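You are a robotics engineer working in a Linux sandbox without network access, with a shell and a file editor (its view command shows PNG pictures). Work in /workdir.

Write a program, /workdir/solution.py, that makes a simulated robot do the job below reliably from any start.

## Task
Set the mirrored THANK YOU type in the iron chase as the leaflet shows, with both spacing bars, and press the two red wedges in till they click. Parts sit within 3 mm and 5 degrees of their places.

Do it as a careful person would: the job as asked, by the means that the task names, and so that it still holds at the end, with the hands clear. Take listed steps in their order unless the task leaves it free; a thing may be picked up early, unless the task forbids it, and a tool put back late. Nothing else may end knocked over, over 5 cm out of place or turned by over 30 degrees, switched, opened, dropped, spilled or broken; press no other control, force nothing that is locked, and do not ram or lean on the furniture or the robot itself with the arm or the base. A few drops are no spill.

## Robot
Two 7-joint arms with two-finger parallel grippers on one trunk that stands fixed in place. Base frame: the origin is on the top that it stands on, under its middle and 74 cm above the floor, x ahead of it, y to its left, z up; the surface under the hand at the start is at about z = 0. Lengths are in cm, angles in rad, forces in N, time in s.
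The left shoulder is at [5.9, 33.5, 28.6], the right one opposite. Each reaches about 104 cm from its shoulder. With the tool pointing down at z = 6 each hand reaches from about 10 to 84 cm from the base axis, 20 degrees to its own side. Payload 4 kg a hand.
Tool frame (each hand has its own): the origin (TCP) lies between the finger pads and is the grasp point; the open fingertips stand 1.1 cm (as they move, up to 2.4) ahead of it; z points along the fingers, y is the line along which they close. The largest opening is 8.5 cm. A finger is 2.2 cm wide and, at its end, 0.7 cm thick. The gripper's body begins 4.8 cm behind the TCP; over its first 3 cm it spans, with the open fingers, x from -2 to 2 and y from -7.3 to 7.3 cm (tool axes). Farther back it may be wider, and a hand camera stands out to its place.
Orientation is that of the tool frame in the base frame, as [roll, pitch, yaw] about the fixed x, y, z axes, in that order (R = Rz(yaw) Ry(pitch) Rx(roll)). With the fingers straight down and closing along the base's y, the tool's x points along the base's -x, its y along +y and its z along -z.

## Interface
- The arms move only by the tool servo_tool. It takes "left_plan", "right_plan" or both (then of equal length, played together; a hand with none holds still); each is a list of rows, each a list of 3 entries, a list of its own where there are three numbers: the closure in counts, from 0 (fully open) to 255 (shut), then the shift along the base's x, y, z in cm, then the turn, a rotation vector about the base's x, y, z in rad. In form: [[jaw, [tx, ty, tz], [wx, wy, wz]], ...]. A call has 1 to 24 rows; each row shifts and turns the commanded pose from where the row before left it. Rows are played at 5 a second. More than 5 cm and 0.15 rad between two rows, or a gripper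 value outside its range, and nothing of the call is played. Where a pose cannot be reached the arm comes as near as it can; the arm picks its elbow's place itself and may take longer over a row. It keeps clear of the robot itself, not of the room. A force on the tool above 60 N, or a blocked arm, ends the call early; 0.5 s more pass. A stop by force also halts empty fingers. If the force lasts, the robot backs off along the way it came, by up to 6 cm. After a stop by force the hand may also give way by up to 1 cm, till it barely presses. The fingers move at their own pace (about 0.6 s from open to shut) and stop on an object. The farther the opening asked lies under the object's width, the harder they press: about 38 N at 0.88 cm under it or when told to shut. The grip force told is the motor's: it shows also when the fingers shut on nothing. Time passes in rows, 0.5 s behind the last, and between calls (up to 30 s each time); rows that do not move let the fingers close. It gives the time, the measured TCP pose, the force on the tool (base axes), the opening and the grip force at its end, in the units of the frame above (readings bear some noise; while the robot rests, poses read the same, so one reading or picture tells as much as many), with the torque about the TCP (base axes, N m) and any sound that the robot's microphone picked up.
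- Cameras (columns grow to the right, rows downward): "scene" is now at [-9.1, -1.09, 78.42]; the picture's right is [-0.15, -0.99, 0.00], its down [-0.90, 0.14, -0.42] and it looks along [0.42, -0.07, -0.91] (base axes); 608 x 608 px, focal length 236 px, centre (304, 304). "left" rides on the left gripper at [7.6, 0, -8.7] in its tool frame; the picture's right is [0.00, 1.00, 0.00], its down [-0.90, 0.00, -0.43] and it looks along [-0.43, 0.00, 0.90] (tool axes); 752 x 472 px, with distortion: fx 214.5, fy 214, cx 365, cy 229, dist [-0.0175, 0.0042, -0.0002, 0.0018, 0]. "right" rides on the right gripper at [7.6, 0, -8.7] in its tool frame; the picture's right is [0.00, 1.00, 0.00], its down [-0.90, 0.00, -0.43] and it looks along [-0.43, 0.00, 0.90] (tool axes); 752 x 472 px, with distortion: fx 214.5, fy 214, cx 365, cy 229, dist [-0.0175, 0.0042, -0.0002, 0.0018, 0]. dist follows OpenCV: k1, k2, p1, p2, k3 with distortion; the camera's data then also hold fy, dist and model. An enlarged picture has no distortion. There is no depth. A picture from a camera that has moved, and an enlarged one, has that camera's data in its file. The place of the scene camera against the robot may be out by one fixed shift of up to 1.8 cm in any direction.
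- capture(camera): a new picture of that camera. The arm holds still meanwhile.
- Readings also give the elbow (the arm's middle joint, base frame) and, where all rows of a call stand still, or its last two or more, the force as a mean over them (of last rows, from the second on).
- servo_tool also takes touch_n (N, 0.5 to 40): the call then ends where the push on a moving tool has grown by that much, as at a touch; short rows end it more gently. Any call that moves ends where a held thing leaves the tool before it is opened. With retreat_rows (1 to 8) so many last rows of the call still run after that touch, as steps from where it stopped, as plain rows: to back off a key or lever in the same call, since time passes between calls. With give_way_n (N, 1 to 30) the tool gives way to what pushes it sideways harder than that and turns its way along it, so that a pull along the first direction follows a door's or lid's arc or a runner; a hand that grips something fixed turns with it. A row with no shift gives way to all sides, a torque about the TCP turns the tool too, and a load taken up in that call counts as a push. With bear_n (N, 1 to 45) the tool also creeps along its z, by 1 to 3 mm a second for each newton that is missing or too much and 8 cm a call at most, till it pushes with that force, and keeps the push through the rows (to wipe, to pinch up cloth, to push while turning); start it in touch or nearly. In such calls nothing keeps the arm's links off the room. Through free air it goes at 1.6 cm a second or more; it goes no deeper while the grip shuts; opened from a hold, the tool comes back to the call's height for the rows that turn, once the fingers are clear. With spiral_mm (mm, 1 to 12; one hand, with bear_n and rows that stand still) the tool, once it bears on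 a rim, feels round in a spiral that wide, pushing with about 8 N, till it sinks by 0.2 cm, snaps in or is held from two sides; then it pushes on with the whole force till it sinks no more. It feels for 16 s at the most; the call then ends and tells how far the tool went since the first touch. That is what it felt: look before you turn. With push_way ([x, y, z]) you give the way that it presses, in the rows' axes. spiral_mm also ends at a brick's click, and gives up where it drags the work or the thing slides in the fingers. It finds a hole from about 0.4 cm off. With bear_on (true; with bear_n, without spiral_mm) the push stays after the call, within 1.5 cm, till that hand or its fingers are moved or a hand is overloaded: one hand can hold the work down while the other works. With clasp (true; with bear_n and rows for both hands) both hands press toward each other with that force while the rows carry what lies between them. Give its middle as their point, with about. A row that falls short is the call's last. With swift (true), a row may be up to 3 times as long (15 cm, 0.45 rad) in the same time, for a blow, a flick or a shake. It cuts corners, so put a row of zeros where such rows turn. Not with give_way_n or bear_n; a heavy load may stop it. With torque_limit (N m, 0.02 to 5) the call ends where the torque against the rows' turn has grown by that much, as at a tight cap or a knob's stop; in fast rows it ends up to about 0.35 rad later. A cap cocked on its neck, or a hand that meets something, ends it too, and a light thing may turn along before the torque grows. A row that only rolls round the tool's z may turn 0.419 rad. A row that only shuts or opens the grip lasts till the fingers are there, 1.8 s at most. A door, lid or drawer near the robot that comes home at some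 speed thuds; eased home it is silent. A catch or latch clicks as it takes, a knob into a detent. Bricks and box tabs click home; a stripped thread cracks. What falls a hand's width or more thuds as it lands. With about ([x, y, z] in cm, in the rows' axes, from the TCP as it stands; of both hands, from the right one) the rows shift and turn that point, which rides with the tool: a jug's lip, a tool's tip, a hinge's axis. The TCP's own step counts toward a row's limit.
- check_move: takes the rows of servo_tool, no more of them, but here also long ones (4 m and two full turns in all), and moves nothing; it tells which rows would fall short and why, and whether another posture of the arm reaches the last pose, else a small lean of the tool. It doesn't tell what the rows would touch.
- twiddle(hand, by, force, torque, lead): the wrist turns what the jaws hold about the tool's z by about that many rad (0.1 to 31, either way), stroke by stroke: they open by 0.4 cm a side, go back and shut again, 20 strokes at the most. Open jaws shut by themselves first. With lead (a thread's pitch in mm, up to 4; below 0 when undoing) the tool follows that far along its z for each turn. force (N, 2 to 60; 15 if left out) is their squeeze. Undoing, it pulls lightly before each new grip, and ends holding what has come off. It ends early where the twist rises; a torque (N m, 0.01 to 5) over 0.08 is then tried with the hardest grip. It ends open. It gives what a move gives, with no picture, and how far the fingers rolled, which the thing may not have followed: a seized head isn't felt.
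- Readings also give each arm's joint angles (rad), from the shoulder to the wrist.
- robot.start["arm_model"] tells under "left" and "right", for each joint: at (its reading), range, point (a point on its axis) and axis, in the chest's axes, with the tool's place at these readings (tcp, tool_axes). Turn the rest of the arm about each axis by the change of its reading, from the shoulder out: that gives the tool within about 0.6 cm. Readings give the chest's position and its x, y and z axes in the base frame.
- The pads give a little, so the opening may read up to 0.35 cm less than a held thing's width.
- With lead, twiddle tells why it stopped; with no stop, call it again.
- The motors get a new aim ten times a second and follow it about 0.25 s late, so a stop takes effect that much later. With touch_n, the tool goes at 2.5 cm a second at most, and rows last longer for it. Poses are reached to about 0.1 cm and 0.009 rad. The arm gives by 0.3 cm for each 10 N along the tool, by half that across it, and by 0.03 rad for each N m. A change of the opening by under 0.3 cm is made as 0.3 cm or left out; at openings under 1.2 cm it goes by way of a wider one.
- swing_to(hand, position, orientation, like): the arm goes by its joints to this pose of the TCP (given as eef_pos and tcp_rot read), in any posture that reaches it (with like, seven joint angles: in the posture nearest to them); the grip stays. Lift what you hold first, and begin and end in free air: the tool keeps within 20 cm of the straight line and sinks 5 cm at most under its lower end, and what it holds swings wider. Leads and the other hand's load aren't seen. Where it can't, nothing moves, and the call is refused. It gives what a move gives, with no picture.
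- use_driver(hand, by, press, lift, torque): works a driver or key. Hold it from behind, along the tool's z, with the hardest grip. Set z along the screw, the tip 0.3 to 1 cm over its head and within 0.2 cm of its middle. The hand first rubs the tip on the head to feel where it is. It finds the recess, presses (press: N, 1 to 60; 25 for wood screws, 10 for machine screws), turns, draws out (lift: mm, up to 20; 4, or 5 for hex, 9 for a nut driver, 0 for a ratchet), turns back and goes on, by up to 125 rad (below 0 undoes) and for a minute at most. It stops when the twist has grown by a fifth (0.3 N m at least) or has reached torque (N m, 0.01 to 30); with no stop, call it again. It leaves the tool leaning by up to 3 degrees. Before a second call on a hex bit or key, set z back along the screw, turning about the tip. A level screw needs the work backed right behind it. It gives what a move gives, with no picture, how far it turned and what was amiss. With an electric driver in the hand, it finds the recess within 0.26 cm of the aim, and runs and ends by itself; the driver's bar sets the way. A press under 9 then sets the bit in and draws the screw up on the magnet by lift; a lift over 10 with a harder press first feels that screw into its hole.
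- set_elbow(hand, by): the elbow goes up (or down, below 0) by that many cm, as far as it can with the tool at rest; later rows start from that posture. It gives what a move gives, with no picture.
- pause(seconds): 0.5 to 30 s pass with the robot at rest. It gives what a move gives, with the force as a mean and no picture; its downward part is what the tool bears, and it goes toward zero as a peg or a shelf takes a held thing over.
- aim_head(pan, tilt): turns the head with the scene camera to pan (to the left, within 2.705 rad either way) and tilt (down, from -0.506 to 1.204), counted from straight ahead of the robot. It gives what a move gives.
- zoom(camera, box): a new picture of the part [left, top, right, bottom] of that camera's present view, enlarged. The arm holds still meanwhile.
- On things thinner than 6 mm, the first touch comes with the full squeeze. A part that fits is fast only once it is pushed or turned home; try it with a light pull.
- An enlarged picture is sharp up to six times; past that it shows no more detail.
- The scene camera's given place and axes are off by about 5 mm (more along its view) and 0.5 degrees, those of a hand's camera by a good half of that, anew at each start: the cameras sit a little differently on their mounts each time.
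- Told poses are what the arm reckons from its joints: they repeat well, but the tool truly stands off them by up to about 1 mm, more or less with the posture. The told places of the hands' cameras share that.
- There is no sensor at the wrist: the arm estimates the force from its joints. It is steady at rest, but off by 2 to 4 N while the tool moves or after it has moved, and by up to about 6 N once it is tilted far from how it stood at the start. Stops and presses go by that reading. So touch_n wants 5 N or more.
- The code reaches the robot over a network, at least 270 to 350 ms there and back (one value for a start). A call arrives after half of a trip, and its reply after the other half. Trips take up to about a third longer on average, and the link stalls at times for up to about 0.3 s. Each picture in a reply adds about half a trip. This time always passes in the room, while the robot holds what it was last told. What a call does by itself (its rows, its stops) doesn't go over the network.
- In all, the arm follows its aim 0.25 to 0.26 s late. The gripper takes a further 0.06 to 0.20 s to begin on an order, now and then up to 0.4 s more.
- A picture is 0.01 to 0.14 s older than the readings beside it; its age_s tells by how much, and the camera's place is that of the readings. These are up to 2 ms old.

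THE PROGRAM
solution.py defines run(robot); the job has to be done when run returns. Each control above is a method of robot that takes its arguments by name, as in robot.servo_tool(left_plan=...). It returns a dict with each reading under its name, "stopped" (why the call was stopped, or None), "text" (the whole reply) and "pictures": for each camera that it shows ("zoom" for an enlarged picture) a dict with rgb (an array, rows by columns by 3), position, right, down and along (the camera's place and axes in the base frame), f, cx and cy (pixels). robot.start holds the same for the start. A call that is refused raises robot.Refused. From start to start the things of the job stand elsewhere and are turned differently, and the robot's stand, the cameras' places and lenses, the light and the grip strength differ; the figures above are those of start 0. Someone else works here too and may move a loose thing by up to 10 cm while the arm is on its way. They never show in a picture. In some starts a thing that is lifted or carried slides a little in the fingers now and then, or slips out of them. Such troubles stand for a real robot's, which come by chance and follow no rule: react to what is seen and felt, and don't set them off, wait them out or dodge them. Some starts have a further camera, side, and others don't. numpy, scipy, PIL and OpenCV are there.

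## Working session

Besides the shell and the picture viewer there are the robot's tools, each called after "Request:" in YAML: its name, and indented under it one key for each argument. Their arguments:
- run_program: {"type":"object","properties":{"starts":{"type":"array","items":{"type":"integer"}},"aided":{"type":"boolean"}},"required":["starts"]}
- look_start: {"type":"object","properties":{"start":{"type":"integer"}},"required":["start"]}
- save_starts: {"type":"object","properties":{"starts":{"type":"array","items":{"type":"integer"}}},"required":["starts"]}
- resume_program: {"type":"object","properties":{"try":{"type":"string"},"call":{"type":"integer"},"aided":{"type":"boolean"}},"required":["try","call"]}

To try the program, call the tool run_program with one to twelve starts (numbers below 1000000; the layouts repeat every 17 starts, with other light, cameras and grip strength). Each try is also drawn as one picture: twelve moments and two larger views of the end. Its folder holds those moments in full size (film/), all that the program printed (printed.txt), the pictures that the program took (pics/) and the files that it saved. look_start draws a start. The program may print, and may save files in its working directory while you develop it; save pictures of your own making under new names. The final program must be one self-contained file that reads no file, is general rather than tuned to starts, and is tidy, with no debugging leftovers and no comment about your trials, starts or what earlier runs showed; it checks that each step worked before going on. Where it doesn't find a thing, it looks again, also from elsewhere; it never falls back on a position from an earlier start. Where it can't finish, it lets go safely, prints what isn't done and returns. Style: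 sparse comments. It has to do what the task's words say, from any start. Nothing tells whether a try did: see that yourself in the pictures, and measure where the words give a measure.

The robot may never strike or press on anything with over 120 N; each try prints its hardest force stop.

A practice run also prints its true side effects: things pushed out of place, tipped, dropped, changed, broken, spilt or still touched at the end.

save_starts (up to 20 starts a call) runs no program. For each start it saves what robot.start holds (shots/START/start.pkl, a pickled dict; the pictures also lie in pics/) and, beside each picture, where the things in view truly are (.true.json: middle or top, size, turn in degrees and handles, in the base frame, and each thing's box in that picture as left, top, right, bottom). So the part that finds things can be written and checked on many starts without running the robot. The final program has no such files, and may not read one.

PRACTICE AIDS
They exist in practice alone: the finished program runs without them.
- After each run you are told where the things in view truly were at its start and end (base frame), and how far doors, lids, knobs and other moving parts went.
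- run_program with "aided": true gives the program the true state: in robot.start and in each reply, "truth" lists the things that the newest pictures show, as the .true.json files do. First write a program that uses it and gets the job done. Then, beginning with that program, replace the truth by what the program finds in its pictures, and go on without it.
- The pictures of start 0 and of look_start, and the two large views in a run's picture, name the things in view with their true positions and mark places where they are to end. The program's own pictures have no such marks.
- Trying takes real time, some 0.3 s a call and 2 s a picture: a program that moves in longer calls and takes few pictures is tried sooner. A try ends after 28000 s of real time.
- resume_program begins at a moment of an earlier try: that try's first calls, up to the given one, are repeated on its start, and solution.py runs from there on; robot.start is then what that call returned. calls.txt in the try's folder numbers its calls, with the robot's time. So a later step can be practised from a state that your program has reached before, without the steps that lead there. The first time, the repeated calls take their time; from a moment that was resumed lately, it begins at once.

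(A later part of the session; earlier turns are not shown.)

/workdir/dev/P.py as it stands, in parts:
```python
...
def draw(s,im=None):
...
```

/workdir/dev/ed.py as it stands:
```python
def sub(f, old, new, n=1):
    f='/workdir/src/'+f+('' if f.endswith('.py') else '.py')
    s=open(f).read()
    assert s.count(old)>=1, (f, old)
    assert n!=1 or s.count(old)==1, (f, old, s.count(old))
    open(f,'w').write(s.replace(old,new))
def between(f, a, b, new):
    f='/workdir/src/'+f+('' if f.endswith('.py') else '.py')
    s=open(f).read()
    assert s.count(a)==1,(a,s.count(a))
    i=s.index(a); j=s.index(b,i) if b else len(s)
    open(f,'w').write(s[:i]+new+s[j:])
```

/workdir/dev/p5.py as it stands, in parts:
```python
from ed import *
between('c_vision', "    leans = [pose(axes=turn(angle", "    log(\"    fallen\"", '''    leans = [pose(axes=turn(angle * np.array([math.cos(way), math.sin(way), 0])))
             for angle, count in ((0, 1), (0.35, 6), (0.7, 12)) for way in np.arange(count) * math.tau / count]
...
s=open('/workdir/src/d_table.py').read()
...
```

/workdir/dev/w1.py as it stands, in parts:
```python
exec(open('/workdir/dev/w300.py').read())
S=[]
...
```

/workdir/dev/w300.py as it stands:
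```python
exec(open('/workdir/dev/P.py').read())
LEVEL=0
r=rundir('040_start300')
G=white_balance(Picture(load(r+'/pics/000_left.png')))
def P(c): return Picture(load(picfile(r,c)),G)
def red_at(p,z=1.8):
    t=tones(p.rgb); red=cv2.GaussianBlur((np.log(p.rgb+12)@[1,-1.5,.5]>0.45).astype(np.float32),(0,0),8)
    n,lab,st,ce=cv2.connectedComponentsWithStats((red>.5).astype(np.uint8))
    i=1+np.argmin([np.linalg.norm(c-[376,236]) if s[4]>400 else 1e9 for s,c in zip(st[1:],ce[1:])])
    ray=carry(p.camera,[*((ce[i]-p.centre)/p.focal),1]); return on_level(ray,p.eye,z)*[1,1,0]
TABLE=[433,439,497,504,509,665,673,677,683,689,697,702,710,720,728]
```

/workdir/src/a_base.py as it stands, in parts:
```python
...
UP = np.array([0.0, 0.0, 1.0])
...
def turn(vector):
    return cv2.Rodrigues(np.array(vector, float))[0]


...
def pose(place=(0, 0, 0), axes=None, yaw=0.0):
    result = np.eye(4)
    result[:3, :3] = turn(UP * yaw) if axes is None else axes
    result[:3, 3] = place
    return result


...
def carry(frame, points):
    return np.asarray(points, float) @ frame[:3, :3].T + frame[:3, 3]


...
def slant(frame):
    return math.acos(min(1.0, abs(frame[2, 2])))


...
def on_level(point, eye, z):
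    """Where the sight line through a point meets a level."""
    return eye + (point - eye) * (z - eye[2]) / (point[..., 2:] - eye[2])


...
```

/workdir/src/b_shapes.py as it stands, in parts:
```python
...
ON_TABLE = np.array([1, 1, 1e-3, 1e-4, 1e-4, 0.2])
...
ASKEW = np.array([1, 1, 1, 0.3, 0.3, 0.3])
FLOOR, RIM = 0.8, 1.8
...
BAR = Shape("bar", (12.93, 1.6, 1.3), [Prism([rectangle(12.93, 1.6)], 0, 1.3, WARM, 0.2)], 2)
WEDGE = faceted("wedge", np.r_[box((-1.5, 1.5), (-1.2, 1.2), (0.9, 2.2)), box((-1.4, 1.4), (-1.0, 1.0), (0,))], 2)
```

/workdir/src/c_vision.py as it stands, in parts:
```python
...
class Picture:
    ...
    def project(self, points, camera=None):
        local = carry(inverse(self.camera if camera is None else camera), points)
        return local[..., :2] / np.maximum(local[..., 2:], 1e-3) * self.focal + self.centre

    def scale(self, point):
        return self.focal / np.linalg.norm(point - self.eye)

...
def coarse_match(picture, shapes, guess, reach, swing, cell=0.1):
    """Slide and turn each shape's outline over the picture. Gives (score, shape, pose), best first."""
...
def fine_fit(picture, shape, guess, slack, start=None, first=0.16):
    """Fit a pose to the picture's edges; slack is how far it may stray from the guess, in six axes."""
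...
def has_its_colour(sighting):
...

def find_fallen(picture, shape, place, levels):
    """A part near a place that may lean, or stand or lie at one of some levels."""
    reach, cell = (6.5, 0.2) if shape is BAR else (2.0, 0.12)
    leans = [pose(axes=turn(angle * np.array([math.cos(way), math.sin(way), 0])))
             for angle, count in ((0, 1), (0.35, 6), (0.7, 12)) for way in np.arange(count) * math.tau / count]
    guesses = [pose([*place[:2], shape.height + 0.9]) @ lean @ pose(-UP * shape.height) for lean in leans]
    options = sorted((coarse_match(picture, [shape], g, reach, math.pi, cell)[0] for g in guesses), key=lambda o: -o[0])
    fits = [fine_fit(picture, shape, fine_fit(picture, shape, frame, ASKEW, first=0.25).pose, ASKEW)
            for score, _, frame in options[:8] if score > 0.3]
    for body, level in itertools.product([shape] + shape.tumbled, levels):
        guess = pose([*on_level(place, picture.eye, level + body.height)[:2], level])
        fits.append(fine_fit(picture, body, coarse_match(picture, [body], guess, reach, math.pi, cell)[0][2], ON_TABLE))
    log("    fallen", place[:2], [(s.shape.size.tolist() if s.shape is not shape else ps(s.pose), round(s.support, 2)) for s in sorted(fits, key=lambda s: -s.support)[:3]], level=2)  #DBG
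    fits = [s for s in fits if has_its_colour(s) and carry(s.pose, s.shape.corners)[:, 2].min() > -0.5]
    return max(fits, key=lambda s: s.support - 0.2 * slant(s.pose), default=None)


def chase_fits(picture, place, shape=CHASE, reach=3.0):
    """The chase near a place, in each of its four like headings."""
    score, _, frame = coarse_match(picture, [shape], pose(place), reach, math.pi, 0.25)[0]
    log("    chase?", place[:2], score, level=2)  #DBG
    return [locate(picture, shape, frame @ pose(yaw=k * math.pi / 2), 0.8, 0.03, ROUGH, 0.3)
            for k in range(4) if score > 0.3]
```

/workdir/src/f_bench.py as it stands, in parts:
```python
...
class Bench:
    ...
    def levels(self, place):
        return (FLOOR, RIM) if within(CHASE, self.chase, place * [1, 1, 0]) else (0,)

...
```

View /workdir/t.png

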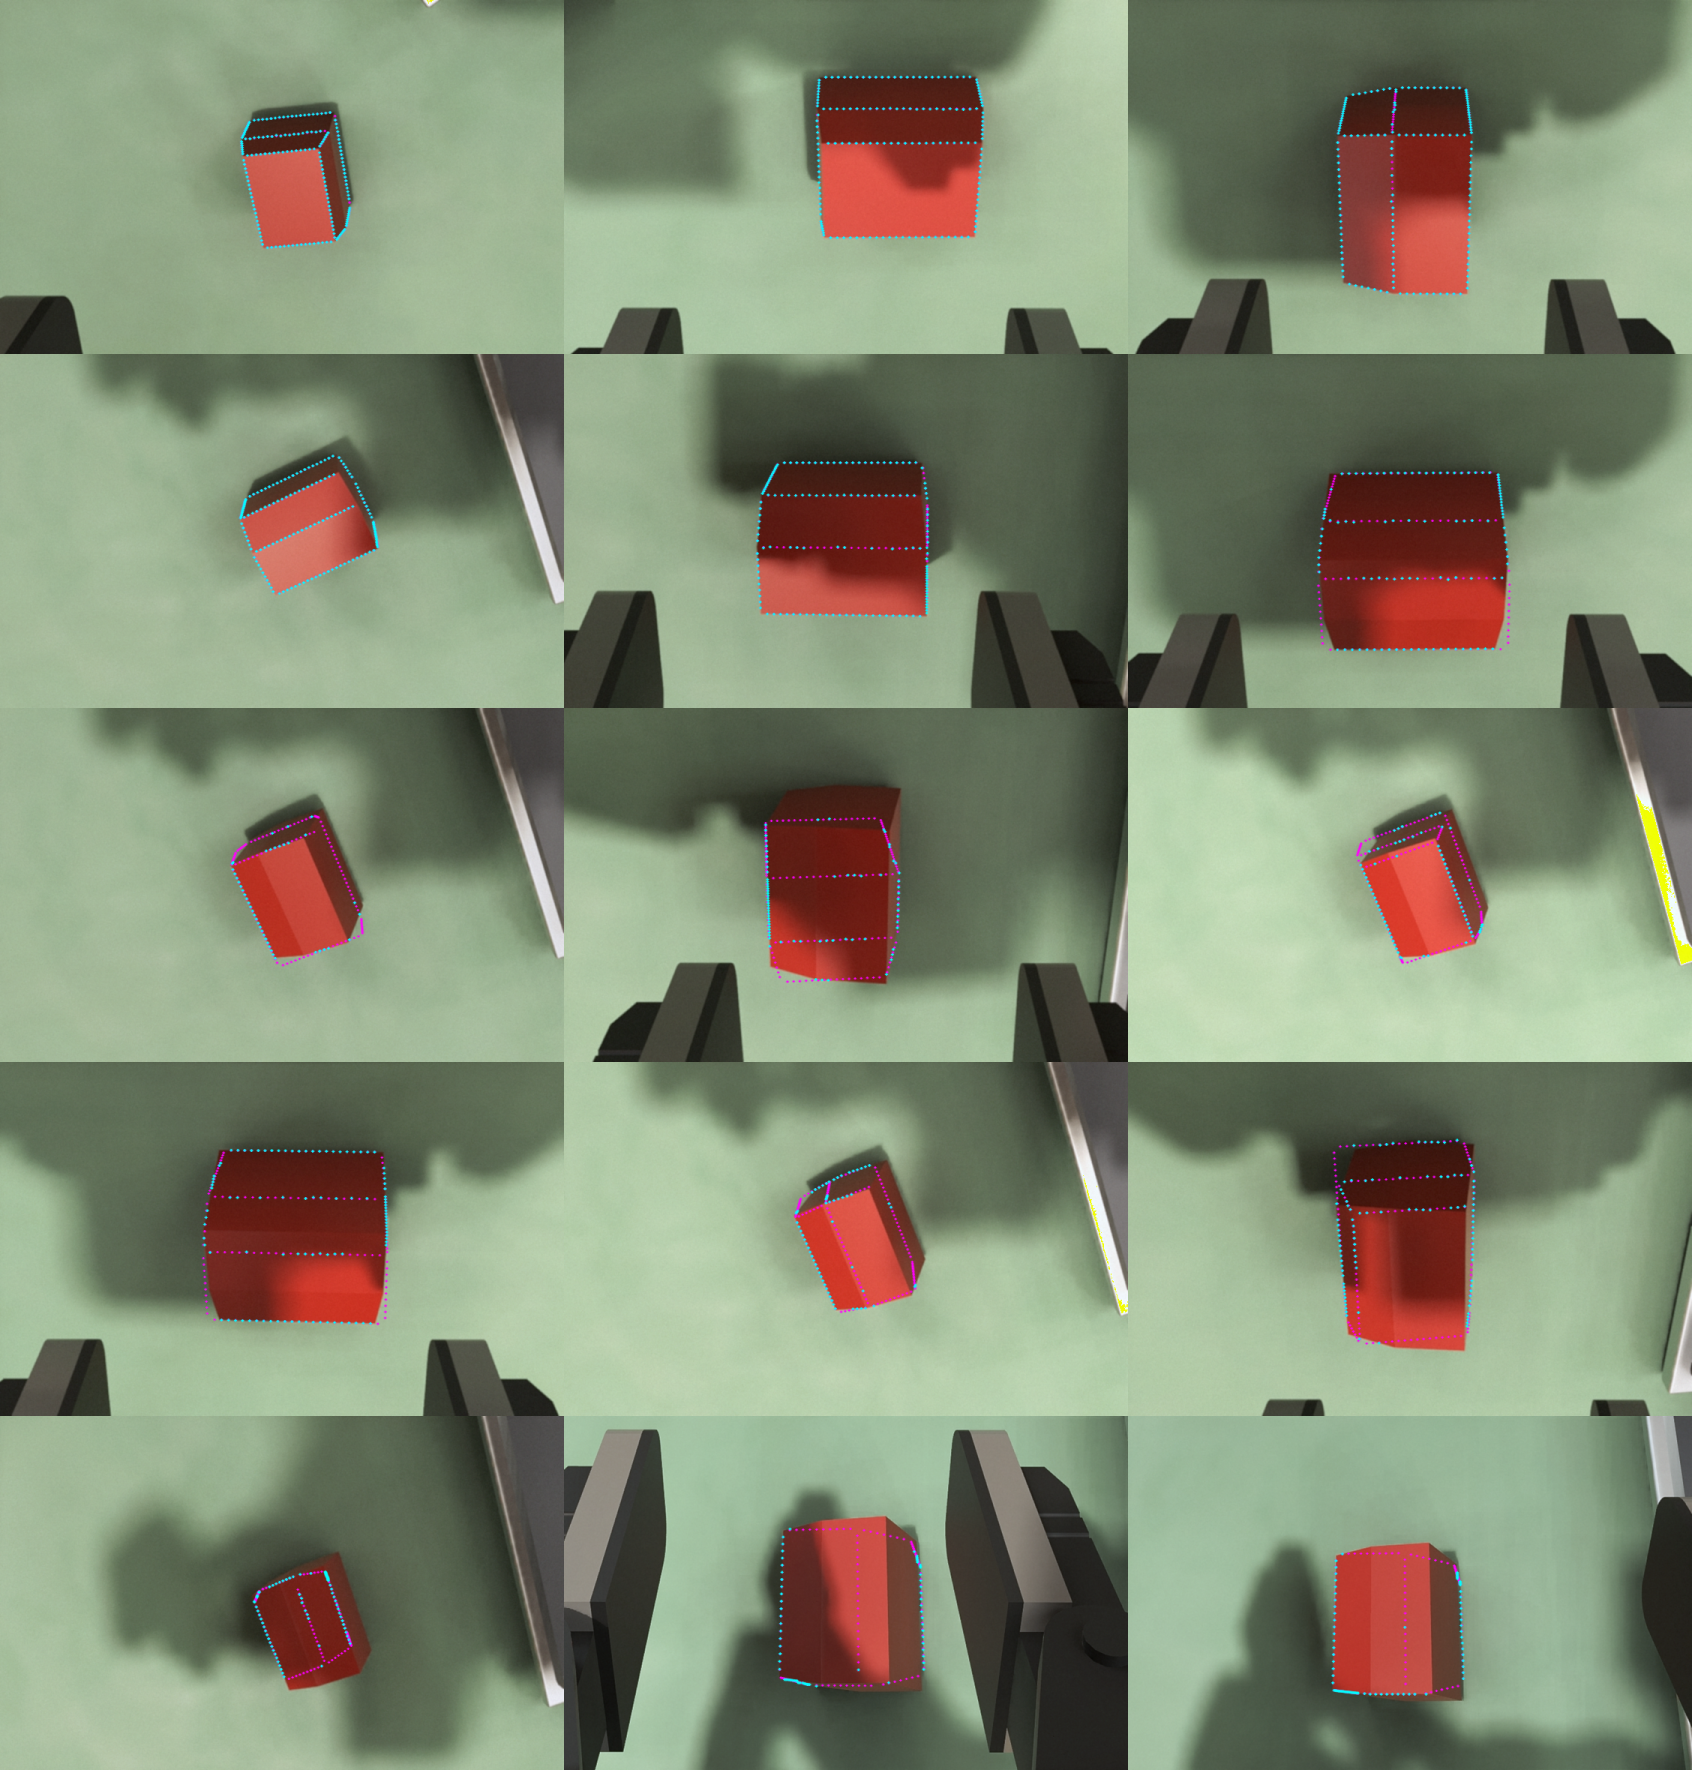

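```bash
cd /workdir/dev; python3 - <<'E'
from ed import *
between('c_vision','def find_fallen(','def chase_fits','''def find_fallen(picture, shape, place, levels):
    """A part near a place that may lean, or stand or lie at one of some levels."""
    reach, cell = (6.5, 0.2) if shape is BAR else (2.0, 0.12)
    stances = [shape] + shape.tumbled
    leaning = stances if shape is WEDGE else [shape]
    leans = [pose(axes=turn(angle * np.array([math.cos(way), math.sin(way), 0])))
             for angle, count in ((0, 1), (0.35, 6), (0.7, 12)) for way in np.arange(count) * math.tau / count]
    guesses = [pose([*place[:2], shape.height + 0.9]) @ lean @ pose(-UP * shape.height) for lean in leans]
    options = sorted((o for g in guesses for o in coarse_match(picture, leaning, g, reach, math.pi, cell)),
                     key=lambda option: -option[0])
    fits = [fine_fit(picture, body, fine_fit(picture, body, frame, ASKEW, first=0.25).pose, ASKEW)
            for score, body, frame in options[:8 * len(leaning)] if score > 0.3]
    for body, level in itertools.product(stances, levels):
        guess = pose([*on_level(place, picture.eye, level + body.height)[:2], level])
        fits.append(fine_fit(picture, body, coarse_match(picture, [body], guess, reach, math.pi, cell)[0][2], ON_TABLE))
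    log("    fallen", place[:2], [(stances.index(s.shape), ps(s.pose), round(s.support, 2)) for s in sorted(fits, key=lambda s: -s.support)[:4]], level=2)  #DBG
    fits = [s for s in fits if has_its_colour(s) and carry(s.pose, s.shape.corners)[:, 2].min() > -0.5]
    return max(fits, key=lambda s: s.support - 0.2 * slant(s.pose), default=None)


''')
E
cat >> w300.py <<'E'
NOTCH=[459,464,473,478,537,546,549,552,557,565,569,576,580,586,591,600,604,611,619]
names=[WEDGE]+WEDGE.tumbled
E
cat > w2.py <<'E'
exec(open('/workdir/dev/w300.py').read())
import multiprocessing as mp
cv2.setNumThreads(1)
LEVEL=int(sys.argv[2])
def one(c):
    p=P(c); place=red_at(p) if c in TABLE else np.array([27.4,59.4,0])
    t=time.time(); s=find_fallen(p,WEDGE,place+UP*2.5,(0,) if c in TABLE else (FLOOR,RIM))
    print(c,s and (names.index(s.shape),ps(s.pose),round(s.support,2)),round(time.time()-t,1),flush=True)
    im=draw(s) if s else p.rgb[...,::-1].astype(np.uint8).copy()
    if s:
        u=np.int32(p.project(carry(s.pose,UP))); h=int(2.8*p.scale(s.pose[:3,3])); im=cv2.getRectSubPix(im,(2*h,2*h),tuple(map(float,u)))
    im=cv2.resize(im,(360,360),interpolation=cv2.INTER_AREA); cv2.putText(im,str(c),(4,20),0,.7,(0,255,255),2); return im
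with mp.Pool(2) as pool: ims=pool.map(one,eval(sys.argv[1]),1)
while len(ims)%5: ims.append(ims[0]*0)
cv2.imwrite('/workdir/t.png',np.vstack([np.hstack(ims[k:k+5]) for k in range(0,len(ims),5)]))
E
export OMP_NUM_THREADS=1; python3 w2.py TABLE 0 | sort;  python3 w2.py NOTCH 0 | sort
```

```text
433 (3, '[18.25 54.09 0.16 yaw 56.0 tilt 0.4]', 0.98) 1.8
439 (3, '[18.81 53.44 0.13 yaw 56.0 tilt 0.3]', 1.0) 1.9
497 (1, '[19.36 60.52 0.22 yaw 179.6 tilt 0.3]', 0.96) 2.0
504 (1, '[18.76 60.80 0.16 yaw 179.7 tilt 0.4]', 1.0) 1.9
509 (2, '[18.39 61.03 2.52 yaw 174.9 tilt 22.2]', 0.76) 1.9
665 (1, '[19.24 60.36 0.23 yaw -93.6 tilt 12.9]', 0.99) 2.0
673 (1, '[18.64 60.68 0.20 yaw -93.6 tilt 12.3]', 0.94) 1.9
677 (1, '[18.42 60.51 0.22 yaw -93.5 tilt 12.1]', 0.93) 1.9
683 (1, '[18.61 60.66 0.20 yaw -93.6 tilt 12.2]', 0.97) 1.9
689 (1, '[19.26 60.34 0.25 yaw -93.6 tilt 12.8]', 1.0) 2.0
697 (1, '[18.64 60.67 0.19 yaw -93.6 tilt 12.3]', 0.97) 1.8
702 (1, '[18.46 60.54 0.08 yaw -93.6 tilt 12.3]', 0.96) 2.0
710 (1, '[18.66 60.65 0.23 yaw -93.5 tilt 12.4]', 1.0) 1.7
720 (1, '[18.95 59.85 0.06 yaw -93.6 tilt 13.7]', 0.87) 1.9
728 (1, '[18.97 59.85 0.06 yaw -93.8 tilt 13.7]', 0.85) 1.8
459 (3, '[26.97 59.27 2.07 yaw 92.3 tilt 39.8]', 0.96) 1.8
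464 (3, '[27.26 59.05 2.12 yaw 92.6 tilt 40.5]', 1.0) 2.1
473 (3, '[26.95 59.26 2.09 yaw 92.8 tilt 40.3]', 0.97) 1.8
478 (3, '[27.27 59.02 2.09 yaw -87.5 tilt 40.5]', 1.0) 2.0
537 (1, '[27.16 59.93 0.99 yaw 85.8 tilt 0.7]', 0.71) 2.1
546 (0, '[26.96 59.25 -0.13 yaw 85.9 tilt 3.2]', 0.65) 2.2
549 (1, '[27.29 59.80 0.97 yaw 86.4 tilt 5.8]', 0.94) 1.9
552 (1, '[27.35 59.50 0.77 yaw 86.2 tilt 11.7]', 0.77) 1.9
557 (1, '[27.48 59.98 1.05 yaw 84.9 tilt 10.3]', 0.96) 1.9
565 (1, '[27.45 59.98 1.31 yaw 85.8 tilt 1.6]', 0.92) 1.8
569 (1, '[27.11 59.85 0.96 yaw 86.1 tilt 0.8]', 0.82) 2.0
576 (1, '[27.35 59.88 1.06 yaw 86.7 tilt 5.0]', 0.98) 1.7
580 (1, '[27.07 59.85 0.80 yaw 85.8 tilt 0.0]', 0.7) 2.1
586 (1, '[27.43 59.91 1.13 yaw 86.3 tilt 3.6]', 0.82) 1.8
591 (1, '[27.75 59.76 1.10 yaw 86.3 tilt 2.8]', 0.87) 2.0
600 (1, '[27.38 59.83 1.09 yaw 86.5 tilt 5.1]', 0.86) 1.7
604 (1, '[27.54 59.69 0.87 yaw 88.1 tilt 6.9]', 0.75) 2.1
611 (1, '[27.42 59.88 1.05 yaw 86.8 tilt 3.9]', 0.87) 1.8
619 (1, '[27.26 59.18 1.05 yaw 86.6 tilt 9.5]', 0.81) 1.9
```

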